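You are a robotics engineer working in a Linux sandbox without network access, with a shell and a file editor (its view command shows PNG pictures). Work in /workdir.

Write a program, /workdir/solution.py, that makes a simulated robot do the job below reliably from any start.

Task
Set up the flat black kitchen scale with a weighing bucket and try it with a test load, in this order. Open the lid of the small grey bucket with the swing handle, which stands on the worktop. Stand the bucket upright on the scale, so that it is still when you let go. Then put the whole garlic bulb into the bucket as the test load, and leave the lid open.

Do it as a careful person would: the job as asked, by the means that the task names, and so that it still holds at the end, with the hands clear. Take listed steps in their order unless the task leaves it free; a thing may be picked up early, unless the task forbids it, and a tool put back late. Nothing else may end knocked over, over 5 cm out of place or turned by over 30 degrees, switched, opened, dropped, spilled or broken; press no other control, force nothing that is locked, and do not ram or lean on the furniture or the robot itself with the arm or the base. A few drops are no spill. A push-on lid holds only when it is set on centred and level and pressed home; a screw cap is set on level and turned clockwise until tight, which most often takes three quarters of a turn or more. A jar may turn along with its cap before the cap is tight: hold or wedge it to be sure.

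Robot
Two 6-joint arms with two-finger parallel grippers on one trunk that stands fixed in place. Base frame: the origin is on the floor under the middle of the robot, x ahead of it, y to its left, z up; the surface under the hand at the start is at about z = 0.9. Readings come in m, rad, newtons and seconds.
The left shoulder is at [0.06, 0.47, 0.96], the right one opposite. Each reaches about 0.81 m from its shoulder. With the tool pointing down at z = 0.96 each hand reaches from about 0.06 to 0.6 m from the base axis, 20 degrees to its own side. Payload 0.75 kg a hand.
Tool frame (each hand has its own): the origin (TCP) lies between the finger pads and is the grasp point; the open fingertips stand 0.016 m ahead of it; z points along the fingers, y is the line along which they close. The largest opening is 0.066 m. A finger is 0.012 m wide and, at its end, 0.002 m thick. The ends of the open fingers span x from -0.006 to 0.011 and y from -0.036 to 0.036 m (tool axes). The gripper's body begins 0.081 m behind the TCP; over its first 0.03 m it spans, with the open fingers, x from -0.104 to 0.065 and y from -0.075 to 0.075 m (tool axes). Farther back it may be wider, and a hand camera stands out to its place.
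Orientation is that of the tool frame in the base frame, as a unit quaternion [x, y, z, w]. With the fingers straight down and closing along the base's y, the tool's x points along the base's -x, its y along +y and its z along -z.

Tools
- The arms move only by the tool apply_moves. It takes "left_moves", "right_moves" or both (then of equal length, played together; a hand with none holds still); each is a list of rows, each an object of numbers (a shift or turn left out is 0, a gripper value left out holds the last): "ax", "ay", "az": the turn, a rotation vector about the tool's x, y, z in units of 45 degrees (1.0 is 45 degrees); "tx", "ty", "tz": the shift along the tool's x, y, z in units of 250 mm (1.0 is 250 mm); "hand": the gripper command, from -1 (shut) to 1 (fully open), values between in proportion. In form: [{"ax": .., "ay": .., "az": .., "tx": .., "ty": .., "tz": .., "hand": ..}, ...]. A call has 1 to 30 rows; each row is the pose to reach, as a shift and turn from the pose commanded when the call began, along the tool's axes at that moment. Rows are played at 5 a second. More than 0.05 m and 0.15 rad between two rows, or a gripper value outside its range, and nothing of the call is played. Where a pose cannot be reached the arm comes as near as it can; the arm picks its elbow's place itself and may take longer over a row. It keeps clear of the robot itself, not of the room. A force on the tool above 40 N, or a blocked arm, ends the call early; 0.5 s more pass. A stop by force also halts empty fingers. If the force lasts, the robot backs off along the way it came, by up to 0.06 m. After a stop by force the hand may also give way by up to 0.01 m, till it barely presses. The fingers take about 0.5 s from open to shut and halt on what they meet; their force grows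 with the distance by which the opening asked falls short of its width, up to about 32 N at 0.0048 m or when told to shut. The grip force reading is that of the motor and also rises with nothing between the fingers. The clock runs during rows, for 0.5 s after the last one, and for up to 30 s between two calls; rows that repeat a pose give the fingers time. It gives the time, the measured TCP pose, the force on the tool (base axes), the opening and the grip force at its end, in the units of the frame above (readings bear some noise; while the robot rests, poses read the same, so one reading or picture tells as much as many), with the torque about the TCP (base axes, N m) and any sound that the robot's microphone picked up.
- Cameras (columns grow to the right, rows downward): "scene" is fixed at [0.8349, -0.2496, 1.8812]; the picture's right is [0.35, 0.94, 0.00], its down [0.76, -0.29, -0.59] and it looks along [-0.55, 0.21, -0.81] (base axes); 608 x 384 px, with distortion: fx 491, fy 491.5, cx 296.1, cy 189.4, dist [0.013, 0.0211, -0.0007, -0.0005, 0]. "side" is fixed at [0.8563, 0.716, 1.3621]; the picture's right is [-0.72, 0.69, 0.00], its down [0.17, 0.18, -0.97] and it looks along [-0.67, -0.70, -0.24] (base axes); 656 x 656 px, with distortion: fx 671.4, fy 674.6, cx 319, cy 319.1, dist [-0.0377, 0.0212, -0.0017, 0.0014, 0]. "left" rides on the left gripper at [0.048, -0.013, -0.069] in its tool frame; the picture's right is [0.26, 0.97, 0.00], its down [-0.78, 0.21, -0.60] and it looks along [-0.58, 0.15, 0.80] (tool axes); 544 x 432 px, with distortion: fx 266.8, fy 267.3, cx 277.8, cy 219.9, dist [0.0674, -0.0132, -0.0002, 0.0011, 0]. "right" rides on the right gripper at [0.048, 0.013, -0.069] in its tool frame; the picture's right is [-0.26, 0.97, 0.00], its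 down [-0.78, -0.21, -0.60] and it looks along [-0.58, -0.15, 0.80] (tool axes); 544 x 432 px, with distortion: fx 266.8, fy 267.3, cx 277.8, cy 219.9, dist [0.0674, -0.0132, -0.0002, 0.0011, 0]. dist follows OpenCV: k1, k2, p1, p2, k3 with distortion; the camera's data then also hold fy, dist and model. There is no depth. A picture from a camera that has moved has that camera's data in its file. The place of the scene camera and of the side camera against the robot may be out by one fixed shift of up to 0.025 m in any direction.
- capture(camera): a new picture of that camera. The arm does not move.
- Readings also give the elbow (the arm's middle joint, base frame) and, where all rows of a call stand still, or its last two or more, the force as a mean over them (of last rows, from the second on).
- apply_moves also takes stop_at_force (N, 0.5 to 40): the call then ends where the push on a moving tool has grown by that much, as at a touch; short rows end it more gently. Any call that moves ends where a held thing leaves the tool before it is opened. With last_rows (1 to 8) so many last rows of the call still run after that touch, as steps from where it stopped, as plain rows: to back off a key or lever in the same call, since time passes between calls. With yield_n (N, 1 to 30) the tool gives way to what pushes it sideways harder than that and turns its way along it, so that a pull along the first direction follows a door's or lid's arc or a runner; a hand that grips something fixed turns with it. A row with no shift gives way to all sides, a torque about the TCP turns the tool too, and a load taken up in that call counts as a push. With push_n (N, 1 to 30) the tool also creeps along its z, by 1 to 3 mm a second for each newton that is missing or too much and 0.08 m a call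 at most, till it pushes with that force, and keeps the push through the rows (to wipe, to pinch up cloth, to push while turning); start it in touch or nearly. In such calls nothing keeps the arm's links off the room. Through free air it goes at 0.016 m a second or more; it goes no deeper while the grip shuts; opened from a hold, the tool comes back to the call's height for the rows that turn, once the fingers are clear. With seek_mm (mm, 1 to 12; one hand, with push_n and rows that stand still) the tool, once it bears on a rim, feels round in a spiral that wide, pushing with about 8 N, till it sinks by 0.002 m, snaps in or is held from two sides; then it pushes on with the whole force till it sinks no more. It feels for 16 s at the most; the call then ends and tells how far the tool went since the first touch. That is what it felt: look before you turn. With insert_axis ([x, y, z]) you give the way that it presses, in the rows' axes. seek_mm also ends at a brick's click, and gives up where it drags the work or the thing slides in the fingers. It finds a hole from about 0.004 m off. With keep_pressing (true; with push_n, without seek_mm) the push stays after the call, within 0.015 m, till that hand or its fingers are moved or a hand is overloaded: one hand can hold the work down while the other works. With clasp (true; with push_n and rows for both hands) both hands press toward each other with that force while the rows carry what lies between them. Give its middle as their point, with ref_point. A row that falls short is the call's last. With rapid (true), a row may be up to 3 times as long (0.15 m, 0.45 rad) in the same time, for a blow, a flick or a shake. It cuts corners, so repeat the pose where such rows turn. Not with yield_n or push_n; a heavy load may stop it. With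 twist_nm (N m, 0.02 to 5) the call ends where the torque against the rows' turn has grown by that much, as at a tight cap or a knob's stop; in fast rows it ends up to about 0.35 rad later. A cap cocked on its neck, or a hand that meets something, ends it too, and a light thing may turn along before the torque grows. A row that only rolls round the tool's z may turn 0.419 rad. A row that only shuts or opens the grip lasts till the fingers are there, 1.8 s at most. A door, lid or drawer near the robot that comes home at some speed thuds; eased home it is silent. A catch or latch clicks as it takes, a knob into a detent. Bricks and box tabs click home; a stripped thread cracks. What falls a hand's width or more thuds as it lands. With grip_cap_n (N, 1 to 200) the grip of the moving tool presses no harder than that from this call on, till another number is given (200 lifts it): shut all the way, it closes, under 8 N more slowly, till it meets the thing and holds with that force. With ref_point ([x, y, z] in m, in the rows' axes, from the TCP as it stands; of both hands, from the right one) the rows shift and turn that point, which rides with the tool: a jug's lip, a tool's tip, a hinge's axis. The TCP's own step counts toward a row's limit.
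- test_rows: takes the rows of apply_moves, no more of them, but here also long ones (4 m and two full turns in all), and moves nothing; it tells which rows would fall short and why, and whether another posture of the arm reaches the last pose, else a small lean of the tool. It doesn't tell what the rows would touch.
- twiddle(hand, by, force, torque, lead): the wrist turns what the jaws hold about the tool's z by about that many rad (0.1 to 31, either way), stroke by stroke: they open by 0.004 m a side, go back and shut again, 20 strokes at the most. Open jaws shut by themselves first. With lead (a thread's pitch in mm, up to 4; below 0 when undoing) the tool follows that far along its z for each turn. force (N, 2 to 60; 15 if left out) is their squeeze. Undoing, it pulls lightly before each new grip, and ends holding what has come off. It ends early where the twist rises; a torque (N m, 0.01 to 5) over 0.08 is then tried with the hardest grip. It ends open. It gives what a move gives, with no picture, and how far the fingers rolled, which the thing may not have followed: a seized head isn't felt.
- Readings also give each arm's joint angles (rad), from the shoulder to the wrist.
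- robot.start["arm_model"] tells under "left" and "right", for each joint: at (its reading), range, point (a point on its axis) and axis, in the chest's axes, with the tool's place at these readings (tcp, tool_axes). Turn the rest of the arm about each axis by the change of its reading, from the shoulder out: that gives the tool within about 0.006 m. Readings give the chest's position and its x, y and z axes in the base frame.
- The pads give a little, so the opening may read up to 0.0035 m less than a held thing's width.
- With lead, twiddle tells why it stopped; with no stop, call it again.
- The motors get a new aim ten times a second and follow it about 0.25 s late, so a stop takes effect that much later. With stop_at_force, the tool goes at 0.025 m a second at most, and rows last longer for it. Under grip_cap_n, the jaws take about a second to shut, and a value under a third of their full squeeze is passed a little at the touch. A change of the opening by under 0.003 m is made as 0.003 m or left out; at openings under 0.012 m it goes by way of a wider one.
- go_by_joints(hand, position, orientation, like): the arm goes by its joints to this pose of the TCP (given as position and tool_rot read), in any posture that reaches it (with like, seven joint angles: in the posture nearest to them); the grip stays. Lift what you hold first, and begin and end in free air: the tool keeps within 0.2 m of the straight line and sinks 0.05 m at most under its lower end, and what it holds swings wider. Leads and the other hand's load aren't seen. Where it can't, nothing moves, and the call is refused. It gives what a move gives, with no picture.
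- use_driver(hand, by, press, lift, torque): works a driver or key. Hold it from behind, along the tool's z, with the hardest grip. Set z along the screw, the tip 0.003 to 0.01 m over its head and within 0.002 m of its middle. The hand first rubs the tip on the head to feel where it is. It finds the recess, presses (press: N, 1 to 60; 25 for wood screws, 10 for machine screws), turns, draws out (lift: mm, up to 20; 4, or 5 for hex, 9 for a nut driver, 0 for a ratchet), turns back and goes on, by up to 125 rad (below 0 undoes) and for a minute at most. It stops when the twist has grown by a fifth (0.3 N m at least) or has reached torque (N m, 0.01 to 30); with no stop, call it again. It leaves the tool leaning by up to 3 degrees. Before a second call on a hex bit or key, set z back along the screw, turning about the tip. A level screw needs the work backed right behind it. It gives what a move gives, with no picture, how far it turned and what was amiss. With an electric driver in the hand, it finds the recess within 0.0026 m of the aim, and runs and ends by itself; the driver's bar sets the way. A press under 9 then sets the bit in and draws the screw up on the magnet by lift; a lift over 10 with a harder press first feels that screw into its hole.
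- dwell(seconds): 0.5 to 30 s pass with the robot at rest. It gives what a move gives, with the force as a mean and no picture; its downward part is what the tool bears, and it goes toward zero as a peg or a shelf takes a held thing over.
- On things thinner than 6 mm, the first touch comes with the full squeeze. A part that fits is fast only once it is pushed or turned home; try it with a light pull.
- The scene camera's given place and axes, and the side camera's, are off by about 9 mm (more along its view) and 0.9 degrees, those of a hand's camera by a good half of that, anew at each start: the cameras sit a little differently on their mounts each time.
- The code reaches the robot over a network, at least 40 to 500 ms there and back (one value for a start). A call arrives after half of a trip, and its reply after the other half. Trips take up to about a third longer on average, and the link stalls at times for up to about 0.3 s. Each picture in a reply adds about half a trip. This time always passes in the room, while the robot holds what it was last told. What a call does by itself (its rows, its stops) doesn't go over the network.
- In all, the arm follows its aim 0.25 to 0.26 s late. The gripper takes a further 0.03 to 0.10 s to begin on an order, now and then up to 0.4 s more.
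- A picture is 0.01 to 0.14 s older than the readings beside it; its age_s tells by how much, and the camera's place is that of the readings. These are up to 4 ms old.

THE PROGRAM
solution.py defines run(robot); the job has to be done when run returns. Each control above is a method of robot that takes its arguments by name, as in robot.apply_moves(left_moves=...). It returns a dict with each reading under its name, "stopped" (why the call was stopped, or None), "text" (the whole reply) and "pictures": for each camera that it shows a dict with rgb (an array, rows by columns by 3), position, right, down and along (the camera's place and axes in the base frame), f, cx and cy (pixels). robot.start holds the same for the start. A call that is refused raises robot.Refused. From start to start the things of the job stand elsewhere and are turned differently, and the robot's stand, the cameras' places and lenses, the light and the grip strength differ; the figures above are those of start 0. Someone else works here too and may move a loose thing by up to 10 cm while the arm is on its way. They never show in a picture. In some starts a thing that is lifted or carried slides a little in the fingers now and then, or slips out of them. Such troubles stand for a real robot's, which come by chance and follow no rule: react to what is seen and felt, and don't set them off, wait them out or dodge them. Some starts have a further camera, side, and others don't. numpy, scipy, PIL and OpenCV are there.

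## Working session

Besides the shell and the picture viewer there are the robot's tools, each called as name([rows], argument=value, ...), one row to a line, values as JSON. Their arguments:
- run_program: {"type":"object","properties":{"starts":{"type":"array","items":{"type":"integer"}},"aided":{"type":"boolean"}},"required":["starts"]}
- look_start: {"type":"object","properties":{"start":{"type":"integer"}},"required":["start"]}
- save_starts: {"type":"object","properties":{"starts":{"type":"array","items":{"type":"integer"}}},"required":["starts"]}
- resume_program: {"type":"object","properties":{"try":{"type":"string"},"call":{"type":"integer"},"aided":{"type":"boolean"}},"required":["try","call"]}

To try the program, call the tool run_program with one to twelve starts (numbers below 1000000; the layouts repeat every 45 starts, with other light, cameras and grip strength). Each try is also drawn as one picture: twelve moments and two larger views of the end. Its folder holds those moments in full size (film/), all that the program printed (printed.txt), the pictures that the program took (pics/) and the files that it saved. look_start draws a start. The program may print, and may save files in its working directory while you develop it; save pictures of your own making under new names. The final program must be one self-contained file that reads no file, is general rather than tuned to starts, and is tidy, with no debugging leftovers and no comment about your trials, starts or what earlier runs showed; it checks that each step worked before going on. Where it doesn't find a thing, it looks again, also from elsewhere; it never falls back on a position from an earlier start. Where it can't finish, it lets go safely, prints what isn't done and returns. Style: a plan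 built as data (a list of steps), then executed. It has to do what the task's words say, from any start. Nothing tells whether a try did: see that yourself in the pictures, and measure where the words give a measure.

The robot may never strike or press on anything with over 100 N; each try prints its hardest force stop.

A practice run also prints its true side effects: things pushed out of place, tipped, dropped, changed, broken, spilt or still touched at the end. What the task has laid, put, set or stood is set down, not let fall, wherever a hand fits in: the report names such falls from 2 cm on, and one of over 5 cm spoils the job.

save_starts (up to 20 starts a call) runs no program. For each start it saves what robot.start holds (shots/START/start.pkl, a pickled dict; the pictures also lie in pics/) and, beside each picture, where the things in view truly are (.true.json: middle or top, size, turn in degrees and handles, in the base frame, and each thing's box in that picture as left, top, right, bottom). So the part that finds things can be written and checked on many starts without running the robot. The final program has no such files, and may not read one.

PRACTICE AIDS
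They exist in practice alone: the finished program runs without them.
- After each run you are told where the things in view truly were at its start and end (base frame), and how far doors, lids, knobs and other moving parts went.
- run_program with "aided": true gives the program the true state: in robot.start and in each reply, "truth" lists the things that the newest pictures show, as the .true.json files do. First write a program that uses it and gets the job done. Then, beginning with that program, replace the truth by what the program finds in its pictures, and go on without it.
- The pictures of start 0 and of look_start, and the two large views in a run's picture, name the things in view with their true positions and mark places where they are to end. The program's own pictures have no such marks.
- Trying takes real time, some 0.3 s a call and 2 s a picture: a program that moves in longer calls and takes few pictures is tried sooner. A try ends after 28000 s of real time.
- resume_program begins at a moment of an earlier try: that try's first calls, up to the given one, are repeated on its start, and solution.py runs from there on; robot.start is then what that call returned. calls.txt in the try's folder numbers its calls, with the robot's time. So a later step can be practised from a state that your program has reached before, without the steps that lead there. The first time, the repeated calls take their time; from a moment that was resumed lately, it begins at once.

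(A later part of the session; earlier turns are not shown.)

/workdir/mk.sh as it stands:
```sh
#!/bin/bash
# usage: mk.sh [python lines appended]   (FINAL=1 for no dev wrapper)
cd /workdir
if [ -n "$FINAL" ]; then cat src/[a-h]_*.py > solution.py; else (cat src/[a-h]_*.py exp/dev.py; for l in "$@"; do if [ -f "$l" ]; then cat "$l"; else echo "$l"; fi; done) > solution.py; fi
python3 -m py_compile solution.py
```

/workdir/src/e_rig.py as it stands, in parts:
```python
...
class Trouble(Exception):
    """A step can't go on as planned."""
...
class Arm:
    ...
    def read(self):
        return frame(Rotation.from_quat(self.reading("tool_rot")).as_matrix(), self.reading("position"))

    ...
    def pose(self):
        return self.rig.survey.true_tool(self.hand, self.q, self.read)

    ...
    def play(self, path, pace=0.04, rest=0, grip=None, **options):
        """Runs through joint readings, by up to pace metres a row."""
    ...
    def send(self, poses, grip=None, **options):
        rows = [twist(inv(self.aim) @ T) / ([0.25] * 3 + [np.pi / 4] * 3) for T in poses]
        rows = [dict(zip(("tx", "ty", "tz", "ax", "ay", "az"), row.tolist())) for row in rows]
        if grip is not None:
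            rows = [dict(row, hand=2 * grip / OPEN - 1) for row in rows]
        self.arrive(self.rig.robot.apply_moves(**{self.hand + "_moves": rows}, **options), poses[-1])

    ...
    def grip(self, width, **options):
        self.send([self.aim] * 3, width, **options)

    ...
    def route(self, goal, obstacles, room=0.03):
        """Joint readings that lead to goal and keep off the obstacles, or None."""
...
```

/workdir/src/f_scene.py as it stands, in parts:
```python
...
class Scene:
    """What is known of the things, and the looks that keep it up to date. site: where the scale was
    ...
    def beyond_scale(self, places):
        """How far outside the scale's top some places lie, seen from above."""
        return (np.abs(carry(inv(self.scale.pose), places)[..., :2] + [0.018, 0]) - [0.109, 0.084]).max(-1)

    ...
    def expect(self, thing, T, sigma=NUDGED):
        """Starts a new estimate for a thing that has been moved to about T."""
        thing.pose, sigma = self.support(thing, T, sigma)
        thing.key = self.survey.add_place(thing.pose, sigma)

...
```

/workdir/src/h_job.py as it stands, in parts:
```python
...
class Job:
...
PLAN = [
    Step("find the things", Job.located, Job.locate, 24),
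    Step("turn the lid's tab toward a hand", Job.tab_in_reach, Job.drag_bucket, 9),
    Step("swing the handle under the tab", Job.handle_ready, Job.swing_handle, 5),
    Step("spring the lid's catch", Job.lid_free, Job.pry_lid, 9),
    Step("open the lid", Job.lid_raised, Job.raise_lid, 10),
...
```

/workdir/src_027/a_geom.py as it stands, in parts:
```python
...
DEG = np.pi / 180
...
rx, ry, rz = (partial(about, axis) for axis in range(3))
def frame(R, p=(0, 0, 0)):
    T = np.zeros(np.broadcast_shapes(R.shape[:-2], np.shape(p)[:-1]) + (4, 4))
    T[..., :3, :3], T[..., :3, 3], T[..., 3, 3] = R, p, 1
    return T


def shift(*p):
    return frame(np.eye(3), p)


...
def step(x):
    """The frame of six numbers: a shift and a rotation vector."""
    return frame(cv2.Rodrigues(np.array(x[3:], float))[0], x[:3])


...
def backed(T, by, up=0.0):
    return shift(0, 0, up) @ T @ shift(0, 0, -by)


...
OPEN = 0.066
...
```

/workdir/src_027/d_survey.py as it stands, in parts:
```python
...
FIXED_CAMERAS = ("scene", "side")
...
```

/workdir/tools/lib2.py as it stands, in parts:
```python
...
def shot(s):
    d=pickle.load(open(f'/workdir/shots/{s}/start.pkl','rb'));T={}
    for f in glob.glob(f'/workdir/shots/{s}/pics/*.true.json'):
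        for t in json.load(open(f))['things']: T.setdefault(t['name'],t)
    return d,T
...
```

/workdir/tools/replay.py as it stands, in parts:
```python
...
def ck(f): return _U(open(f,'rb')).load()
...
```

```bash
cd /workdir && python3 - <<'E'
import glob,re,numpy as np
for d in sorted(glob.glob('runs/02[67]_*')+glob.glob('runs/031_*')):
    Q={}
    try: L=open(d+'/log.txt').read().splitlines()
    except: continue
    for l in L:
        w=l.split()
        if len(w)>5 and w[1]=='watch' and w[2]=='bucket' and w[4]!='FEW':
            q=max(float(x.split('/')[0]) for x in w[5:w.index('moved')])
            Q.setdefault(w[3],[]).append(q)
    print(d[5:],' '.join('%s %.2f/%.2f'%(c[:2],min(q),np.median(q)) for c,q in sorted(Q.items())))
E
cat src/b_vision.py
```

```text
026_start1 le 0.61/0.68 ri 0.56/0.66 sc 0.72/0.72 si 0.78/0.78
026_start16 le 0.61/0.72 ri 0.64/0.72 sc 0.75/0.75 si 0.69/0.69
026_start18 le 0.61/0.64 ri 0.64/0.75 sc 0.74/0.74 si 0.67/0.67
026_start21 le 0.57/0.67 ri 0.59/0.68 sc 0.79/0.79 si 0.73/0.73
026_start26 le 0.64/0.72 ri 0.47/0.60 sc 0.75/0.75 si 0.76/0.76
026_start29 le 0.73/0.74 ri 0.50/0.64 sc 0.67/0.67 si 0.69/0.69
027_start1 le 0.58/0.65 ri 0.57/0.64 sc 0.72/0.72 si 0.77/0.77
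027_start47 le 0.65/0.73 ri 0.60/0.67 sc 0.69/0.69 si 0.81/0.81
027_start48 le 0.65/0.71 ri 0.56/0.74 sc 0.66/0.66 si 0.83/0.83
027_start49 le 0.62/0.66 ri 0.60/0.71 sc 0.75/0.75 si 0.76/0.76
027_start50 le 0.25/0.72 ri 0.33/0.68 sc 0.78/0.78 si 0.78/0.78
027_start51 le 0.65/0.77 ri 0.68/0.70 sc 0.78/0.78 si 0.80/0.80
027_start52 le 0.57/0.67 ri 0.56/0.71 sc 0.71/0.71 si 0.78/0.78
027_start53 le 0.61/0.71 ri 0.63/0.73 sc 0.74/0.74 si 0.77/0.77
027_start54 le 0.61/0.73 ri 0.63/0.73 sc 0.72/0.72 si 0.75/0.75
027_start55 le 0.57/0.72 ri 0.61/0.68 sc 0.77/0.77 si 0.78/0.78
027_start56 le 0.65/0.73 ri 0.59/0.61 sc 0.80/0.80 si 0.83/0.83
027_start57 le 0.50/0.60 ri 0.60/0.65 sc 0.82/0.82 si 0.89/0.89
031_start50 le 0.63/0.72 ri 0.56/0.71 sc 0.78/0.80 si 0.78/0.78
031_start51 le 0.66/0.73 ri 0.70/0.72 sc 0.78/0.79 si 0.79/0.79
031_start57 le 0.53/0.62 ri 0.53/0.71 sc 0.81/0.84 si 0.89/0.89
031_start58 le 0.64/0.74 ri 0.59/0.70 sc 0.75/0.77 si 0.84/0.84
031_start59 le 0.60/0.73 ri 0.61/0.66 sc 0.77/0.77 si 0.78/0.78
031_start60 le 0.64/0.69 ri 0.61/0.74 sc 0.71/0.77 si 0.84/0.84
031_start61 le 0.71/0.79 ri 0.62/0.72 sc 0.62/0.71 si 0.75/0.75
031_start62 le 0.62/0.68 ri 0.47/0.62 sc 0.70/0.70 si 0.75/0.75
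031_start63 le 0.68/0.73 ri 0.56/0.66 sc 0.76/0.80 si 0.73/0.73
031_start64 le 0.31/0.72 ri 0.47/0.61 sc 0.77/0.80 si 0.73/0.73
031_start65 le 0.70/0.73 ri 0.61/0.70 sc 0.81/0.83 si 0.79/0.79
031_start66 le 0.66/0.73 ri 0.59/0.69 sc 0.60/0.68 si 0.71/0.71

# ---------------------------------------------------------------- fitting outlines to pictures

BINS = 12


class View:
    """A picture with its lens, ready for fitting outlines: by brightness, or by red against blue."""

    def __init__(self, picture, warmth=False):
        self.rgb = np.ascontiguousarray(picture["rgb"])
        self.focal = np.array([picture["f"], picture.get("fy", picture["f"])])
        self.centre = np.array([picture["cx"], picture["cy"]])
        self.dist = np.array(picture.get("dist", np.zeros(5)), float)
        self.tone = np.log(self.rgb.astype(np.float32).mean(2) + 25)
        if warmth:
            red, _, blue = np.log(cv2.GaussianBlur(self.rgb.astype(np.float32), (0, 0), 1) + 10).transpose(2, 0, 1)
            self.tone = red - blue
        self.soft = cv2.GaussianBlur(self.tone, (0, 0), 0.7)
        self.free = np.ones(self.tone.shape, np.uint8)
        self.maps = {}

    def pixels(self, P):
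        xy = np.clip(P[..., :2] / np.maximum(P[..., 2:], 0.005), -1.6, 1.6)
        x, y = xy[..., 0], xy[..., 1]
        r = x * x + y * y
        k1, k2, p1, p2, k3 = self.dist
        g = 1 + r * (k1 + r * (k2 + r * k3))
        bent = [x * g + 2 * p1 * x * y + p2 * (r + 2 * x * x), y * g + p1 * (r + 2 * y * y) + 2 * p2 * x * y]
        return np.stack(bent, -1) * self.focal + self.centre

    def cell(self, px):
        rows, cols = self.tone.shape
        i = np.round(px).astype(int)
        return np.clip(i[..., 1], 0, rows - 1), np.clip(i[..., 0], 0, cols - 1)

    def usable(self, px, border=3):
        last = np.array(self.tone.shape[::-1]) - 1
        return ((px > border) & (px < last - border)).all(-1) & (self.free[self.cell(px)] > 0)

    def cover(self, P):
        """Leaves out what the convex body with the corners P (camera frame) hides."""
        hull = cv2.convexHull((P[:, :2] / np.maximum(P[:, 2:], 0.004)).astype(np.float32))[:, 0]
        rim = np.vstack([np.linspace(a, b, 30) for a, b in zip(hull, np.roll(hull, -1, 0))])
        rim = np.round(self.pixels(np.c_[rim, np.ones(len(rim))])).astype(np.int32)
        cv2.fillPoly(self.free, [rim], 0)
        cv2.polylines(self.free, [rim], True, 0, 8)

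    def cover_ball(self, centre, radius):
        if centre[2] > radius and norm(centre[:2]) < 1.6 * centre[2]:
            u, v = np.round(self.pixels(centre)).astype(int).tolist()
            cv2.circle(self.free, (u, v), int(self.focal[0] * radius * norm(centre) / centre[2] ** 2) + 2, 0, -1)

    def edges_across(self, px, normal, reach, sign, faint):
        """Places and strengths of the edges that each normal crosses within reach pixels."""
        d = np.arange(-reach - 1, reach + 1.01, 0.5)
        line = px[:, None] + d[None, :, None] * normal[:, None]
        beside = np.array([-1.5, 0, 1.5])[None, None, :, None] * (normal[:, ::-1] * [-1, 1])[:, None, None]
        at = (line[:, :, None] + beside).reshape(len(px), -1, 2).astype(np.float32)
        tone = cv2.remap(self.soft, at[..., 0], at[..., 1], cv2.INTER_LINEAR, borderMode=cv2.BORDER_REPLICATE)
        tone = tone.reshape(len(px), len(d), 3).mean(2)
        rise = (tone[:, 2:] - tone[:, :-2]) * self.usable(line[:, 1:-1], 1)
        rise = np.where(sign[:, None] == 0, np.abs(rise), np.maximum(rise * sign[:, None], 0))
        before, here, after = rise[:, :-2], rise[:, 1:-1], rise[:, 2:]
        peak = (here >= before) & (here > after)
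        place = d[2:-2] + 0.25 * peak * (before - after) / np.minimum(before - 2 * here + after, -1e-9)
        return place, peak * here ** 2 / (here ** 2 + faint ** 2)

    def edge_maps(self, spread):
        """For each direction, how much an edge that runs that way stands out within spread pixels."""
        if spread not in self.maps:
            tone = cv2.GaussianBlur(self.tone, (0, 0), 1.1)
            gx, gy = cv2.Sobel(tone, -1, 1, 0) / 8, cv2.Sobel(tone, -1, 0, 1) / 8
            power, way = gx * gx + gy * gy, np.arctan2(gy, gx)
            power = power / (power + 0.016 ** 2) * self.free
            disc = cv2.getStructuringElement(cv2.MORPH_ELLIPSE, (2 * spread + 1,) * 2)
            maps = [cv2.dilate(power * np.cos(way - np.pi * i / BINS) ** 12, disc) for i in range(BINS)]
            maps = np.array([cv2.GaussianBlur(m, (0, 0), 0.5 * spread + 0.3) for m in maps])
            self.maps[spread] = maps - 0.6 * maps.mean(0)
        return self.maps[spread]

    def plain(self):
        """How even and grey each place is, from 0 to 1."""
        if "plain" not in self.maps:
            colour = np.log(cv2.GaussianBlur(self.rgb, (0, 0), 1.5).astype(np.float32) + 15)
            colour -= colour.mean(2, keepdims=True)
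            colour -= np.median(colour.reshape(-1, 3)[::7], axis=0)
            tone = cv2.GaussianBlur(self.tone, (0, 0), 1.3)
            rough = cv2.blur(np.hypot(cv2.Sobel(tone, -1, 1, 0), cv2.Sobel(tone, -1, 0, 1)) / 8, (3, 3))
            self.maps["plain"] = np.exp(-(rough / 0.03) ** 2 - (norm(colour, axis=2) / 0.2) ** 2)
        return self.maps["plain"]


def shrunk(picture, k):
    """The picture at k times its size."""
    rgb = cv2.resize(np.ascontiguousarray(picture["rgb"]), None, fx=k, fy=k, interpolation=cv2.INTER_AREA)
    return dict(picture, rgb=rgb, f=k * picture["f"], fy=k * picture.get("fy", picture["f"]),
                cx=k * (picture["cx"] + 0.5) - 0.5, cy=k * (picture["cy"] + 0.5) - 0.5)


class Shape:
    """A thing as convex parts. sign: 1 for a part darker than what is around it, 0 for either way.
    shortest: shorter edges of the part are left out. faces: points on its plain grey faces."""

    def __init__(self, parts, sign=0, shortest=0.0, faces=None):
        self.parts, self.faces = parts, faces
        self.corners = np.vstack(parts)
        self.sign = np.broadcast_to(sign, len(parts))
        self.shortest = np.broadcast_to(shortest, len(parts))
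        planes = [ConvexHull(part).equations for part in parts]
        self.planes = [p[np.unique(np.round(p, 3), axis=0, return_index=True)[1]] for p in planes]

    def points(self, marks, ahead=0.0):
        """Marks are rows of: first corner, second corner, share of the way between them, part."""
        a, b = self.corners[marks[:, 0].astype(int)], self.corners[marks[:, 1].astype(int)]
        return a + (b - a) * (marks[:, 2:3] + ahead)

    def hides(self, part, eye, P, inset=0.0007):
        planes = self.planes[part]
        rate = (P - eye) @ planes[:, :3].T
        t = -(planes[:, :3] @ eye + planes[:, 3] + inset) / np.where(np.abs(rate) < 1e-9, 1e-9, rate)
        return np.where(rate < 0, t, 0).max(1) < np.minimum(np.where(rate >= 0, t, 1).min(1), 1)

    def outline(self, view, T, gap=5):
        """Marks along the parts' outlines that no other part hides; T is the thing in the camera frame."""
        marks, first = [np.zeros((0, 4))], 0
        for k, part in enumerate(self.parts):
            P = carry(T, part)
            if P[:, 2].min() > 0.008:
                xy = (P[:, :2] / P[:, 2:]).astype(np.float32)
                hull = cv2.convexHull(xy, returnPoints=False)[:, 0]
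                hull = np.r_[hull, hull[0]]
                run = np.r_[0, np.cumsum(norm(np.diff(xy[hull], axis=0), axis=1))] * view.focal[0]
                at = np.arange(gap / 2, min(run[-1], 4000), gap)
                j = np.searchsorted(run, at) - 1
                a, b, share = hull[j], hull[j + 1], (at - run[j]) / (run[j + 1] - run[j])
                share = share * P[a, 2] / (share * P[a, 2] + (1 - share) * P[b, 2])
                long = norm(part[a] - part[b], axis=1) >= self.shortest[k]
                marks.append(np.c_[a + first, b + first, share, np.full(len(j), k)][long])
            first += len(part)
        marks, eye = np.vstack(marks), inv(T)[:3, 3]
        for k in range(len(self.parts)):
            marks = marks[~self.hides(k, eye, self.points(marks)) | (marks[:, 3] == k)]
        return marks


class Fit:
    """Draws a shape's outline onto a picture's edges, from the guess T and held by the belief
    (mean, covariance). quality: the share of the outline that lies on edges; count: its marks in view;
    weight: what the picture alone says about the pose, and seen: the pose that it alone gives."""

    def __init__(self, view, shape, T, belief, blurs=(6, 4, 3, 2, 1.3, 1), faint=0.03, marks=None):
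        self.T, self.quality, self.count, self.score, self.strain = T, 0.0, 0, 0.0, 0.0
        hold = inv(belief[1])
        for blur in blurs:
            used = shape.outline(view, T) if marks is None else marks
            used = used[view.usable(view.pixels(carry(T, shape.points(used))))]
            if len(used) < 10:
                return
            P = shape.points(used)
            px = view.pixels(carry(T, P))
            along = view.pixels(carry(T, shape.points(used, 0.01))) - px
            normal = along[:, ::-1] * [1, -1] / (norm(along, axis=1, keepdims=True) + 1e-12)
            sign = shape.sign[used[:, 3].astype(int)]
            place, strength = view.edges_across(px, normal, np.ceil(2.5 * blur + 1), sign, faint)
            moved = np.array([view.pixels(carry(T @ step(e * 1e-5), P)) for e in np.eye(6)])
            J = ((moved - px) * normal).sum(2).T / 1e-5
            x, off = np.zeros(6), twist(inv(belief[0]) @ T)
            for _ in range(6):
                pull = strength * np.exp(-0.5 * ((place - (J @ x)[:, None]) / blur) ** 2)
                total = pull.sum(1)
                miss = (pull * place).sum(1) / (total + 1e-9) - J @ x
                w = total / (total + 0.3) / (4 * blur * blur)
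                weight, drift = J.T @ (J * w[:, None]), J.T @ (w * miss)
                change = np.linalg.solve(weight + hold, drift - hold @ (x + off))
                x, drift = x + change, drift - weight @ change
            T = T @ step(x)
        self.T, self.quality, self.count, self.weight = T, pull.max(1).mean(), len(used), weight
        self.seen = T @ step(np.linalg.solve(weight + np.diag([1e3] * 3 + [30] * 3), drift))
        self.strain = (x + off) @ hold @ (x + off)
        self.score = self.quality * self.count / (self.count + 30) - 0.002 * self.strain


def rate(view, shape, anchor, poses, spread, n=90):
    """How well the outline that the shape has at anchor lies on edges at each of many like poses."""
    marks = shape.outline(view, anchor, gap=2)
    if len(marks) < 10:
        return np.zeros(len(poses))
    marks = marks[np.linspace(0, len(marks) - 1, n).astype(int)]
    P = np.vstack([shape.points(marks), shape.points(marks, 0.02)])
    if shape.faces is not None:
        eye = inv(anchor)[:3, 3]
        hidden = np.any([shape.hides(k, eye, shape.faces, 0.002) for k in range(len(shape.parts))], 0)
        P = np.vstack([P, shape.faces[~hidden]])
    px = view.pixels(carry(poses, P))
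    rim, along, faces = px[:, :n], px[:, n:2 * n] - px[:, :n], px[:, 2 * n:]
    way = np.round((np.arctan2(along[..., 1], along[..., 0]) / np.pi + 0.5) * BINS).astype(int) % BINS
    ok = view.usable(rim)
    score = (view.edge_maps(spread)[(way, *view.cell(rim))] * ok).sum(1) / (0.7 * ok.sum(1) + 0.3 * n)
    ok = view.usable(faces)
    return score * ((view.plain()[view.cell(faces)] * ok).sum(1) + 1) / (ok.sum(1) + 2)


def best_few(poses, scores, keep, distance, turn):
    best = []
    for T in poses[np.argsort(-scores)[:2000]]:
        if len(best) < keep and all(norm(T[:3, 3] - B[:3, 3]) > distance or norm(T[:3, 0] - B[:3, 0]) > turn
                                    for B in best):
            best.append(T)
    return best


def search(view, shape, belief):
    """The best fit among poses drawn from a belief, shaken to free it from neighbouring edges."""
    (mean, cov), rng = belief, np.random.default_rng(0)
    draws = rng.normal(size=(2500, 6)) @ np.linalg.cholesky(cov).T * 1.2
    poses = mean @ frame(Rotation.from_rotvec(draws[:, 3:]).as_matrix(), draws[:, :3])
    guesses = [mean] + best_few(poses, rate(view, shape, mean, poses, 4), 5, 0.008, 0.1)
    best = max((Fit(view, shape, T, belief) for T in guesses), key=lambda fit: fit.score)
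    for _ in range(16 if best.count else 0):
        shaken = best.T @ step(np.linalg.cholesky(inv(best.weight / 70 + inv(cov))) @ rng.normal(size=6))
        best = max(best, Fit(view, shape, shaken, belief, (2.5, 1.7, 1.2, 1)), key=lambda fit: fit.score)
    return best


def around(centre, within):
    return centre - within, centre + within


def grid(area, gap):
    """Places (x, y) that fill an area, given by its lowest and highest corner."""
    return np.stack(np.meshgrid(*[np.arange(a + gap / 2, b, gap) for a, b in zip(*area)]), -1).reshape(-1, 2)


def sweep(view, eye, shape, area, z, keep=10):
    """Poses in the camera frame at which a thing might stand within an area, at height z."""
    into, poses, scores = inv(eye), [np.zeros((0, 4, 4))], [np.zeros(0)]
    tile = np.min(np.r_[0.2, np.subtract(area[1], area[0])])
    for centre in grid(area, tile):
        middle = carry(into, [*centre, z])
        if middle[2] < 0.1 or np.abs(middle[:2]).max() > middle[2] + tile:
            continue
        gap = max(0.008, 5 * norm(middle) / view.focal[0])
        spread = int(np.clip(round(0.55 * gap * view.focal[0] / norm(middle)), 3, 6))
        for yaw in np.arange(0, 360, 15) * DEG:
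            poses.append(into @ standing(*grid(around(centre, tile / 2), gap).T, yaw, z))
            scores.append(rate(view, shape, into @ standing(*centre, yaw, z), poses[-1], spread))
    return best_few(np.vstack(poses), np.concatenate(scores), keep, 0.025, 0.5)


def warm_spots(view, eye, places, radius):
    """For each place, how clearly a ball of that radius is a little warmer in colour than its surroundings."""
    P = carry(inv(eye), places)
    across = np.cross(P, [0, 1, 0])
    sides = np.stack([across, np.cross(P, across)], 1)
    sides /= norm(sides, axis=2, keepdims=True)
    round_ = np.exp(2j * np.pi * np.arange(16) / 16)

    def warmth(*sizes):
        offsets = np.concatenate([size * radius * round_ for size in sizes])
        px = view.pixels(P[:, None] + np.c_[offsets.real, offsets.imag] @ sides)
        ok = view.usable(px) & (P[:, 2:] > 0.03)
        values = np.sort(np.where(ok, view.soft[view.cell(px)], 9), axis=1)
        return ok.mean(1), [values[np.arange(len(P)), (share * ok.sum(1)).astype(int)] for share in (0.2, 0.5, 0.8)]

    (shown, inner), (around, outer) = warmth(0.3, 0.7), warmth(1.3, 1.7)
    contrast, mottle = inner[1] - outer[1], inner[2] - inner[0] + outer[2] - outer[0]
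    clear = (inner[0] - outer[2]) / (mottle + 0.05)
    return np.where((shown > 0.8) & (around > 0.5) & (contrast < 0.25), clear, -1)


def spread_of(*sigmas):
    return np.diag(np.square(sigmas))


# ---------------------------------------------------------------- the fingers in their camera

FINGER = np.array([[-0.0207, 0.0053, -0.04], [-0.0013, 0, 0.0155], [0.0085, 0, 0.0155],
                   [0.0085, 0.002, 0.0155], [0.0203, 0.0243, -0.04]])
FINGER_ROOT = np.array([[-0.021, 0.004, -0.045], [0.025, 0.004, -0.045], [0.023, 0.012, -0.03],
                        [0.025, 0.03, -0.045], [-0.026, 0.007, -0.06], [-0.021, 0.03, -0.06]])
FINGER_MARKS = np.array([[5 * k + i, 5 * k + i + 1, share, k] for k in (0, 1)
                         for i, shares in ((0, np.linspace(0, 0.95, 24)), (1, np.linspace(0.2, 0.8, 8)),
                                           (3, np.linspace(0.03, 0.7, 24))) for share in shares])


def both_fingers(corners, width):
    one = corners + [0, width / 2, 0]
    return [one, one * [1, -1, 1]]


def find_mount(view, hand, width):
    """Where the hand's camera sits in the tool frame, from the fingers' edges in its picture."""
    s = SENSE[hand]
    along, right = unit([-0.578, -s * 0.155, 0.801]), unit([-s * 0.259, 0.966, 0])
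    right = unit(right - along * (along @ right))
    drawn = frame(np.column_stack([right, np.cross(along, right), along]), [0.047, s * 0.0132, -0.0695])
    fingers = Shape([carry(inv(drawn), f) for f in both_fingers(FINGER, width)], sign=[1, -1])
    loose = spread_of(0.004, 0.004, 0.008, 0.007, 0.007, 0.007)
    fits = [Fit(view, fingers, shift(0, 0, z), (shift(0, 0, z), loose), (20, 14, 10, 7, 5, 3, 2, 1.3, 1),
                0.12, FINGER_MARKS) for z in (0, -0.008, 0.008)]
    return drawn @ inv(max(fits, key=lambda fit: fit.quality).T)
```

```bash
cd /workdir && cat tools/replay.py; cat tools/v.py; ls runs/031_start64/pics | head -30
```

```text
exec(open('/workdir/tools/lib2.py').read())
class _U(pickle.Unpickler):
    def persistent_load(s,k): return None if k in('NOPIC','SPY') else globals()[k]
def ck(f): return _U(open(f,'rb')).load()
def campose(p): return frame(Rotation.from_matrix(np.column_stack([p['right'],p['down'],p['along']])).as_matrix(),p['position'])
_d=shot(0)[0]
GIVEN={h:inv(frame(Rotation.from_quat(_d[h+'_tool_rot']).as_matrix(),_d[h+'_position']))@campose(_d['pictures'][h]) for h in HANDS}
FAR=np.array([[0,0,-9,0.01]])
def reshot(f,width=OPEN):
    p=loadpic(f);c=f[:-4].split('_')[-1]
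    if c not in HANDS: return Shot(c,p,campose(p),None,None,FAR)
    read=campose(p)@inv(GIVEN[c]);q=max((inverse(c,read,b) for b in(1,-1)),key=lambda q:min(slack(q),0.0)+1e-3*q[4])
    return Shot(c,p,read,q,width,FAR)
def pic_at(d,n):
    """the picture taken by call n of a run"""
    k=sum(1 for l in open(d+'/calls.txt') if 'capture' in l and l.split()[0].isdigit() and int(l.split()[0])<=n)
    return [f for f in sorted(glob.glob(d+'/pics/*.png')) if '/000_' not in f][k-1]
def caps(d): return [int(l.split()[0]) for l in open(d+'/calls.txt') if 'capture' in l and l.split()[0].isdigit()]
def steps(d):
    """(name, first call, last call, job before, job after) for each step of a run"""
    name=None;out=[]
    for l in open(d+'/log.txt'):
        if not l.startswith(' '): name=l.strip()
        elif ' clock ' in l: a=int(l.split()[0][1:])
        elif ' cpu ' in l: out.append((name,a,int(l.split()[0][1:])))
    return out
def moves(d):
    M=[]
    with open(d+'/moves.pkl','rb') as f:
        try:
            while True: M.append(pickle.load(f))
        except EOFError: return M
exec(open('/workdir/tools/lib2.py').read())
fs=sys.argv[2:]
ims=[]
for f in fs:
    im=cv2.imread(f);im=cv2.resize(im,(544,432));cv2.putText(im,'/'.join(f.split('/')[-3::2]),(4,16),0,0.5,(0,0,255),1);ims.append(im)
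tile(ims,int(sys.argv[1]))
000_left.json
000_left.png
000_right.json
000_right.png
000_scene.json
000_scene.png
000_side.json
000_side.png
001_left.json
001_left.png
002_right.json
002_right.png
003_scene.json
003_scene.png
004_side.json
004_side.png
005_scene.json
005_scene.png
006_side.json
006_side.png
009_right.json
009_right.png
013_left.json
013_left.png
017_right.json
017_right.png
018_scene.json
018_scene.png
020_right.json
020_right.png
```

```bash
cd /workdir && grep -n "def tile" -A8 tools/lib2.py; P=runs/031_start64/pics; python3 tools/v.py 3 $P/005_scene.png $P/009_right.png $P/013_left.png $P/017_right.png $P/020_right.png $P/006_side.png; ls view | head
```

```text
11:def tile(ims,cols,out='/workdir/view/a.png'):
12-    ims=list(ims)
13-    while len(ims)%cols: ims.append(np.zeros_like(ims[0]))
14-    cv2.imwrite(out,np.vstack([np.hstack(ims[i:i+cols]) for i in range(0,len(ims),cols)]))
15-def draw(view,T,sh,k=1,im=None,col=(0,255,0),gap=3):
16-    if im is None: im=cv2.resize(view.rgb[:,:,::-1],None,fx=k,fy=k,interpolation=cv2.INTER_CUBIC)
17-    px=view.pixels(carry(T,sh.points(sh.outline(view,T,gap=gap))));px=px[view.usable(px)]
18-    for p in px: cv2.circle(im,tuple(np.round((p+0.5)*k-0.5).astype(int)),1 if k>1 else 0,col,-1)
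19-    return im,px
a.png
b.png
bucket.png
cal.pkl
cal2.pkl
garlic.png
scale.png
scenes0.png
scenes1.png
scenes2.png
```

View /workdir/view/a.png

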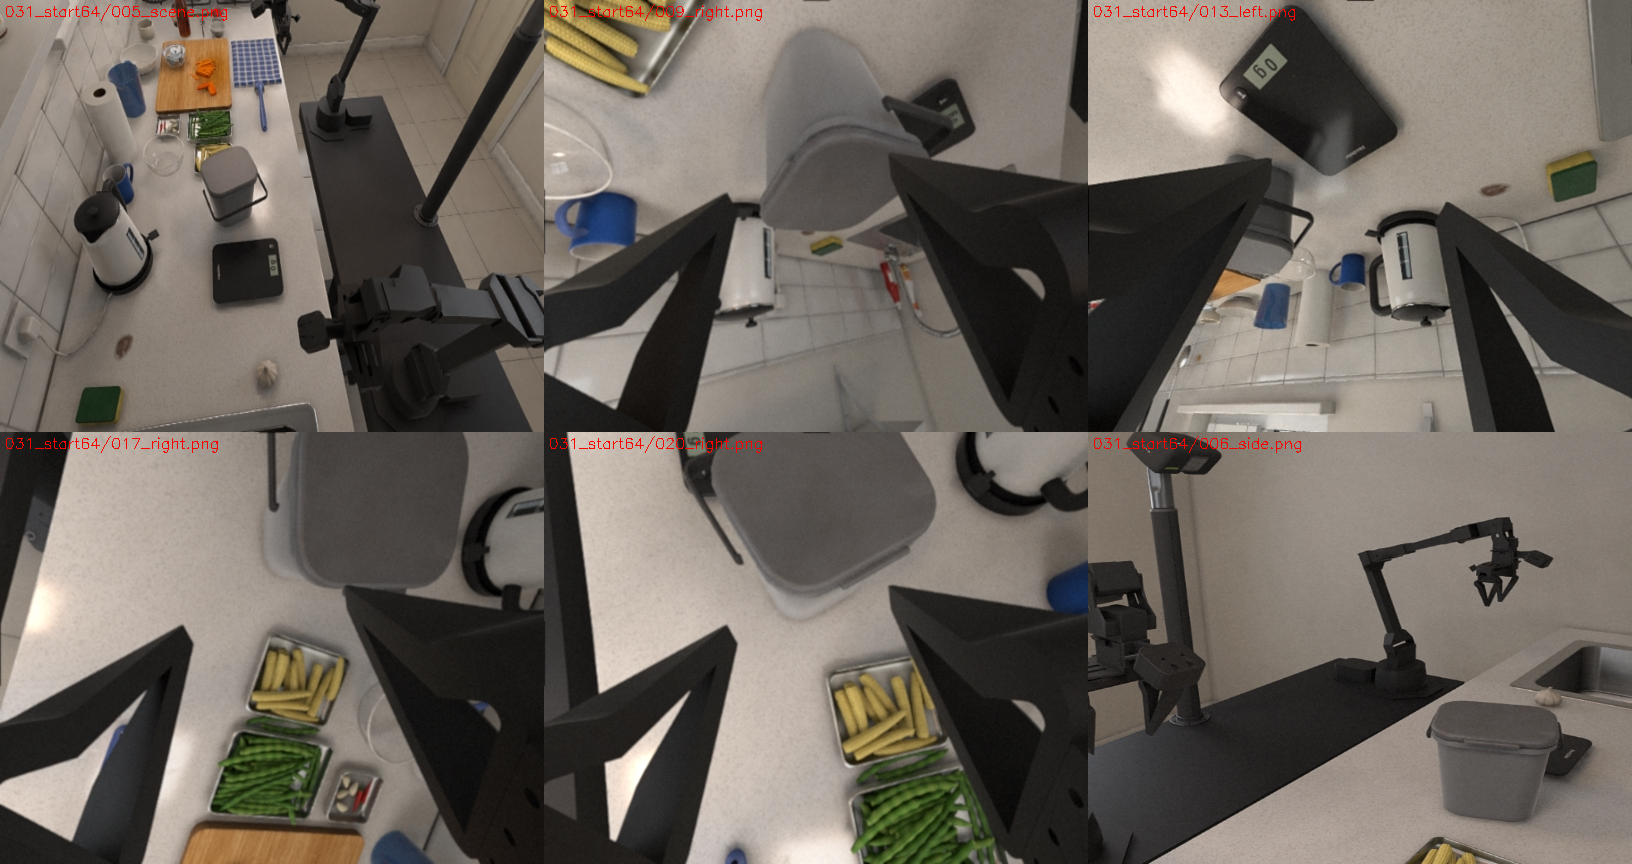

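```bash
cd /workdir && cat > exp/truthmoves.py <<'E'
exec(open('/workdir/tools/replay.py').read())
import os
for d in sorted(glob.glob('runs/0[123]*_start*')):
    fs=sorted(glob.glob(d+'/ck*.pkl'));first={};out=[]
    for f in fs:
        try: n,T,job=ck(f)
        except Exception as e: continue
        for k,t in T.items():
            if 'caddy' in k or 'carrot' in k or 'peel' in k: continue
            if k in('garlic bulb','kitchen scale','dish brush') or 'scale' in k:
                c=np.array(t.get('centre',t.get('top',[0,0,0])))
                if k not in first: first[k]=c
                if norm(c-first[k])>0.003 and not (k=='garlic bulb' and job.loaded): out.append('%s #%d %s'%(k,n,np.round(c-first[k],3)));first[k]=c
    if fs: print(d[5:],len(fs),list(first) if d.endswith('66') else '',out)
E
OMP_NUM_THREADS=1 python3 exp/truthmoves.py 2>&1 | tail -60
```

```text
019_start6 7  []
020_start4 4  []
021_start0 10  []
021_start16 13  []
021_start2 13  []
021_start21 15  []
021_start30 7  []
021_start9 8  []
026_start1 17  []
026_start16 8  []
026_start18 9  []
026_start21 8  []
026_start26 9  []
026_start29 8  []
027_start1 9  []
027_start47 8  []
027_start48 8  []
027_start49 9  []
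027_start50 21  ['kitchen scale pan #127 [0.    0.007 0.   ]', 'kitchen scale tare button #127 [0.003 0.002 0.   ]', 'kitchen scale #127 [0.    0.006 0.   ]']
027_start51 7  []
027_start52 7  []
027_start53 7  []
027_start54 8  []
027_start55 8  []
027_start56 8  []
027_start57 14  []
029_start50 3  []
030_start50 15  []
031_start50 9  []
031_start51 7  []
031_start57 8  []
031_start58 7  []
031_start59 9  []
031_start60 9  []
031_start61 8  []
031_start62 7  []
031_start63 9  []
031_start64 8  []
031_start65 9  []
031_start66 8 ['kitchen scale pan', 'garlic bulb', 'dish brush', 'kitchen scale tare button', 'kitchen scale'] []
```

```bash
cd /workdir && ls shots | tr '\n' ' '; for d in shots/*; do ls $d/pics/*side.png >/dev/null 2>&1 || echo -n "noside:$d "; done; echo; head -10 tools/lib2.py; cat src/d_survey.py; sed -n 1,30p src/a_geom.py
```

```text
0 1 10 11 12 13 14 15 16 17 18 19 2 20 21 22 23 24 25 26 27 28 29 3 30 31 32 33 34 4 5 6 7 8 9 
import json,glob,sys,pickle,time,os
for _f in sorted(glob.glob('/workdir/src/[a-h]_*.py')): exec(compile(open(_f).read(),_f,'exec'))
np.set_printoptions(precision=4,suppress=True,linewidth=170)
def shot(s):
    d=pickle.load(open(f'/workdir/shots/{s}/start.pkl','rb'));T={}
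    for f in glob.glob(f'/workdir/shots/{s}/pics/*.true.json'):
        for t in json.load(open(f))['things']: T.setdefault(t['name'],t)
    return d,T
def loadpic(f):
    p=json.load(open(f[:-4]+'.json'));p['rgb']=cv2.imread(f)[:,:,::-1].copy();return p

# ---------------------------------------------------------------- one estimate from all pictures

FIXED_CAMERAS = ("scene", "side")
Shot = namedtuple("Shot", "camera picture read q width balls")


class Survey:
    """Least squares over all fits: the things' places, and how far the cameras and the arms' joints,
    feet and hands truly are from what is read. A thing gets a new key each time it may have moved."""

    def __init__(self):
        self.x, self.sigma, self.anchor, self.mount, self.sights = {}, {}, {}, {}, []
        self.cov = np.zeros((0, 0))
        for hand in HANDS:
            self.add(hand, [0.014] * 3 + [0.035] * 3 + [0.003] * 3 + [0.005] * 3 + [0.001] * 3 + [0.004] * 3)
        for camera in FIXED_CAMERAS:
            self.add(camera, [0.018] * 3 + [0.015] * 3)

    def add(self, key, sigma):
        self.x[key], self.sigma[key] = np.zeros(len(sigma)), np.array(sigma, float)
        self.cov = block_diag(self.cov, spread_of(*sigma))

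    def add_place(self, T, sigma):
        key = len(self.anchor)
        self.anchor[key] = T
        self.add(key, sigma)
        return key

    def place(self, key):
        return self.anchor[key] @ step(self.x[key])

    def foot(self, hand):
        return shift(*SHOULDER[hand]) @ step(self.x[hand][6:12]) @ shift(*-SHOULDER[hand])

    def true_tool(self, hand, q, read):
        x = self.x[hand]
        return self.foot(hand) @ forward(hand, q + x[:6]) @ inv(forward(hand, q)) @ read @ step(x[12:])

    def joints_for(self, hand, T, bent):
        """The joint readings at which the tool truly is at T."""
        return inverse(hand, inv(self.foot(hand)) @ T @ inv(step(self.x[hand][12:])), bent) - self.x[hand][:6]

    def eye(self, shot):
        if shot.camera in HANDS:
            return self.true_tool(shot.camera, shot.q, shot.read) @ self.mount[shot.camera]
        return shot.read @ step(self.x[shot.camera])

    def slices(self):
        ends = np.cumsum([len(x) for x in self.x.values()])
        return {key: slice(end - len(x), end) for (key, x), end in zip(self.x.items(), ends)}

    def linearise(self, shot, key, about):
        """The thing's pose in the camera against about, and its slopes by all unknowns."""
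        def miss():
            return twist(inv(self.eye(shot) @ about) @ self.place(key))
        here, at = miss(), self.slices()
        J = np.zeros((6, len(self.cov)))
        for name in (shot.camera, key):
            for i in range(len(self.x[name])):
                self.x[name][i] += 1e-5
                J[:, at[name].start + i] = (miss() - here) / 1e-5
                self.x[name][i] -= 1e-5
        return here, J

    def note(self, shot, key, fit):
        floor = spread_of(*[0.0007] * 3, *[0.003] * 3)
        self.sights.append((shot, key, fit.seen, fit.weight @ inv(np.eye(6) + floor @ fit.weight)))
        self.solve()

    def forget(self, shot, key):
        self.sights = [sight for sight in self.sights if sight[0] is not shot or sight[1] != key]
        self.solve()

    def solve(self):
        hold = 1 / np.concatenate(list(self.sigma.values())) ** 2
        start = np.concatenate(list(self.x.values()))
        lines = [(*self.linearise(shot, key, seen), weight) for shot, key, seen, weight in self.sights]
        change = np.zeros(len(start))
        for turn in range(6):
            H, g = np.diag(hold), hold * start
            for miss, J, weight in lines:
                left = miss + J @ change
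                trust = 1 / (1 + left @ weight @ left / 20) if turn else 1
                H, g = H + trust * J.T @ weight @ J, g + trust * J.T @ weight @ miss
            change = -np.linalg.solve(H, g)
        for key, at in self.slices().items():
            self.x[key] = start[at] + change[at]
        self.cov = inv(H)

    def belief(self, shot, key):
        """Mean and covariance of the thing's pose in the shot's camera frame."""
        mean = inv(self.eye(shot)) @ self.place(key)
        J = self.linearise(shot, key, mean)[1]
        return mean, J @ self.cov @ J.T + spread_of(*[0.001] * 3, *[0.004] * 3)

    def guess(self, shot, T, sigma):
        """The same for a thing that is only supposed to be at T."""
        key = self.add_place(T, sigma)
        belief = self.belief(shot, key)
        del self.x[key], self.sigma[key], self.anchor[key]
        self.cov = self.cov[:-6, :-6]
        return belief
from collections import Counter, namedtuple
from contextlib import suppress
from functools import partial
from itertools import product

import cv2
import numpy as np
from numpy.linalg import inv, norm
from scipy.linalg import block_diag
from scipy.spatial import ConvexHull
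from scipy.spatial.distance import cdist
from scipy.spatial.transform import Rotation

# ---------------------------------------------------------------- geometry

DEG = np.pi / 180


def unit(v):
    return np.asarray(v, float) / norm(v)


def wrap(angle):
    return (angle + np.pi) % (2 * np.pi) - np.pi


def about(axis, angle):
    """Rotation about the base's axis 0, 1 or 2 by one angle or an array of them."""
    i, j = (axis + 1) % 3, (axis + 2) % 3
    R, sine = np.zeros(np.shape(angle) + (3, 3)), np.sin(angle)
```

```bash
cd /workdir && python3 - <<'E'
exec(open('/workdir/tools/lib2.py').read())
tab={s:tuple(round(v,3) for v in shot(s)[1]['food waste caddy']['centre'][:2]) for s in range(35)}
open('exp/layouts.py','w').write('LAYOUTS=%r\n'%tab)
E
cat > exp/inject.py <<'E'
# belief corruption: equals the thing having been moved the other way
INJ=[];RNG=np.random.default_rng(5)
def take(*key):
    for i in INJ:
        if i[:len(key)]==key: INJ.remove(i);print('   INJECT',i);return i
def misplace(job,what,far,turn=0):
    s=job.scene
    for _ in range(300):
        a=RNG.uniform(0,6.28);d=far*np.array([np.cos(a),np.sin(a),0])
        if what=='garlic':
            p=s.garlic+d
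            if s.beyond_scale(p)>0.04 and .28<p[0]<s.site[0]+.1: s.garlic=p;break
        else:
            t=getattr(s,what);T=shift(*d)@t.pose@frame(rz(turn*DEG),[0,0,0])
            if what=='scale' and norm((T-s.bucket.pose)[:2,3])>.19 and T[0,3]<s.site[0]+.06 or what=='bucket' and s.beyond_scale(T[:3,3])>.075 and .36<T[0,3]<s.site[0]+.09 and T[1,3]>s.site[1]-.33:
                s.expect(t,T,[.002,.002,.0005,.002,.002,.01]);break
    print('   shifted',what,np.round(d[:2]*1000))
def injected(step,name):
    def do(job):
        i=take('pre',name)
        if i: misplace(job,*i[2:])
        job.now=name
        step.do(job)
        if take('trouble',name): raise Trouble('injected')
    return step._replace(do=do)
PLAN[:]=[injected(s,n) for s,n in zip(PLAN,'find drag1 swing pry lift drag2 carry findg garlic check'.split())]
_confirm=Scene.confirm;JOB=None
def confirm(s,thing,arm,states=None):
    r=_confirm(s,thing,arm,states)
    if sys._getframe(1).f_code.co_name=='approach':
        i=take('post',JOB.now)
        if i:
            misplace(JOB,*i[2:])
            global apart
            _apart=apart
            def once(a,b):
                global apart
                apart=_apart;return 0
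            apart=once
    return r
Scene.confirm=confirm
_wg=Scene.watch_garlic
def wg(s,shot,near,within):
    r=_wg(s,shot,near,within);print('   #%d garlic watch'%SPY.n,r,s.garlic)
    if r and within<.05:
        s.nwg=getattr(s,'nwg',0)+1
        if s.nwg==2:
            i=take('post','garlic')
            if i: misplace(JOB,*i[2:])
    return r
Scene.watch_garlic=wg
_tgo=Job.take_garlic_over
def tgo(job,arm,lifted,drop):
    i=take('gslip')
    if i:
        _swing=arm.swing
        def swing(goal,obst,**k):
            del arm.swing
            path=arm.route(goal,obst);arm.play(path[:max(1,int(i[1]*len(path)))],pace=.025);arm.grip(OPEN);arm.grip(0);_swing(goal,obst,**k)
        arm.swing=swing
    return _tgo(job,arm,lifted,drop)
Job.take_garlic_over=tgo
_sh2=Job.see_hold
def sh2(job,arm):
    job.nsh=getattr(job,'nsh',0)+1
    if take('bslip',job.nsh): arm.grip(.03);arm.send([backed(arm.aim,.02,.0),backed(arm.aim,.04,0)]*1) if 0 else None;arm.grip(0)
    i=take('midscale',job.nsh)
    if i: misplace(job,'scale',i[2])
    return _sh2(job,arm)
Job.see_hold=sh2
_run2=run;_init=Job.__init__
def init(job,robot):
    global JOB
    _init(job,robot);JOB=job
Job.__init__=init
def run(robot):
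    global FIXED_CAMERAS
    c=[t for t in robot.start['truth'] if t['name']=='food waste caddy'][0]['centre']
    layout=min(LAYOUTS,key=lambda s:norm(np.subtract(LAYOUTS[s],c[:2])))
    INJ[:]=SCEN.get(layout,[]);print('layout',layout,INJ)
    if take('noside'): FIXED_CAMERAS=('scene',)
    _run2(robot)
    if INJ: print('unused',INJ)
E
cat > exp/scen.py <<'E'
SCEN={22:[('noside',),('pre','swing','bucket',.09,15),('pre','garlic','garlic',.09)],
23:[('pre','pry','bucket',.07,-20),('pre','carry','scale',.06),('trouble','carry')],
24:[('noside',),('pre','lift','bucket',.05,10),('post','garlic','garlic',.06)],
25:[('pre','carry','bucket',.09,0),('gslip',.0)],
26:[('post','swing','bucket',.05,0),('gslip',.5)],
27:[('noside',),('post','pry','bucket',.04,0),('midscale',2,.05)],
28:[('post','lift','bucket',.06,0),('trouble','garlic')],
29:[('noside',),('post','carry','bucket',.06,0),('post','garlic','garlic',.03)]}
E
./mk.sh exp/layouts.py exp/scen.py exp/inject.py
```

```text
(no output)
```

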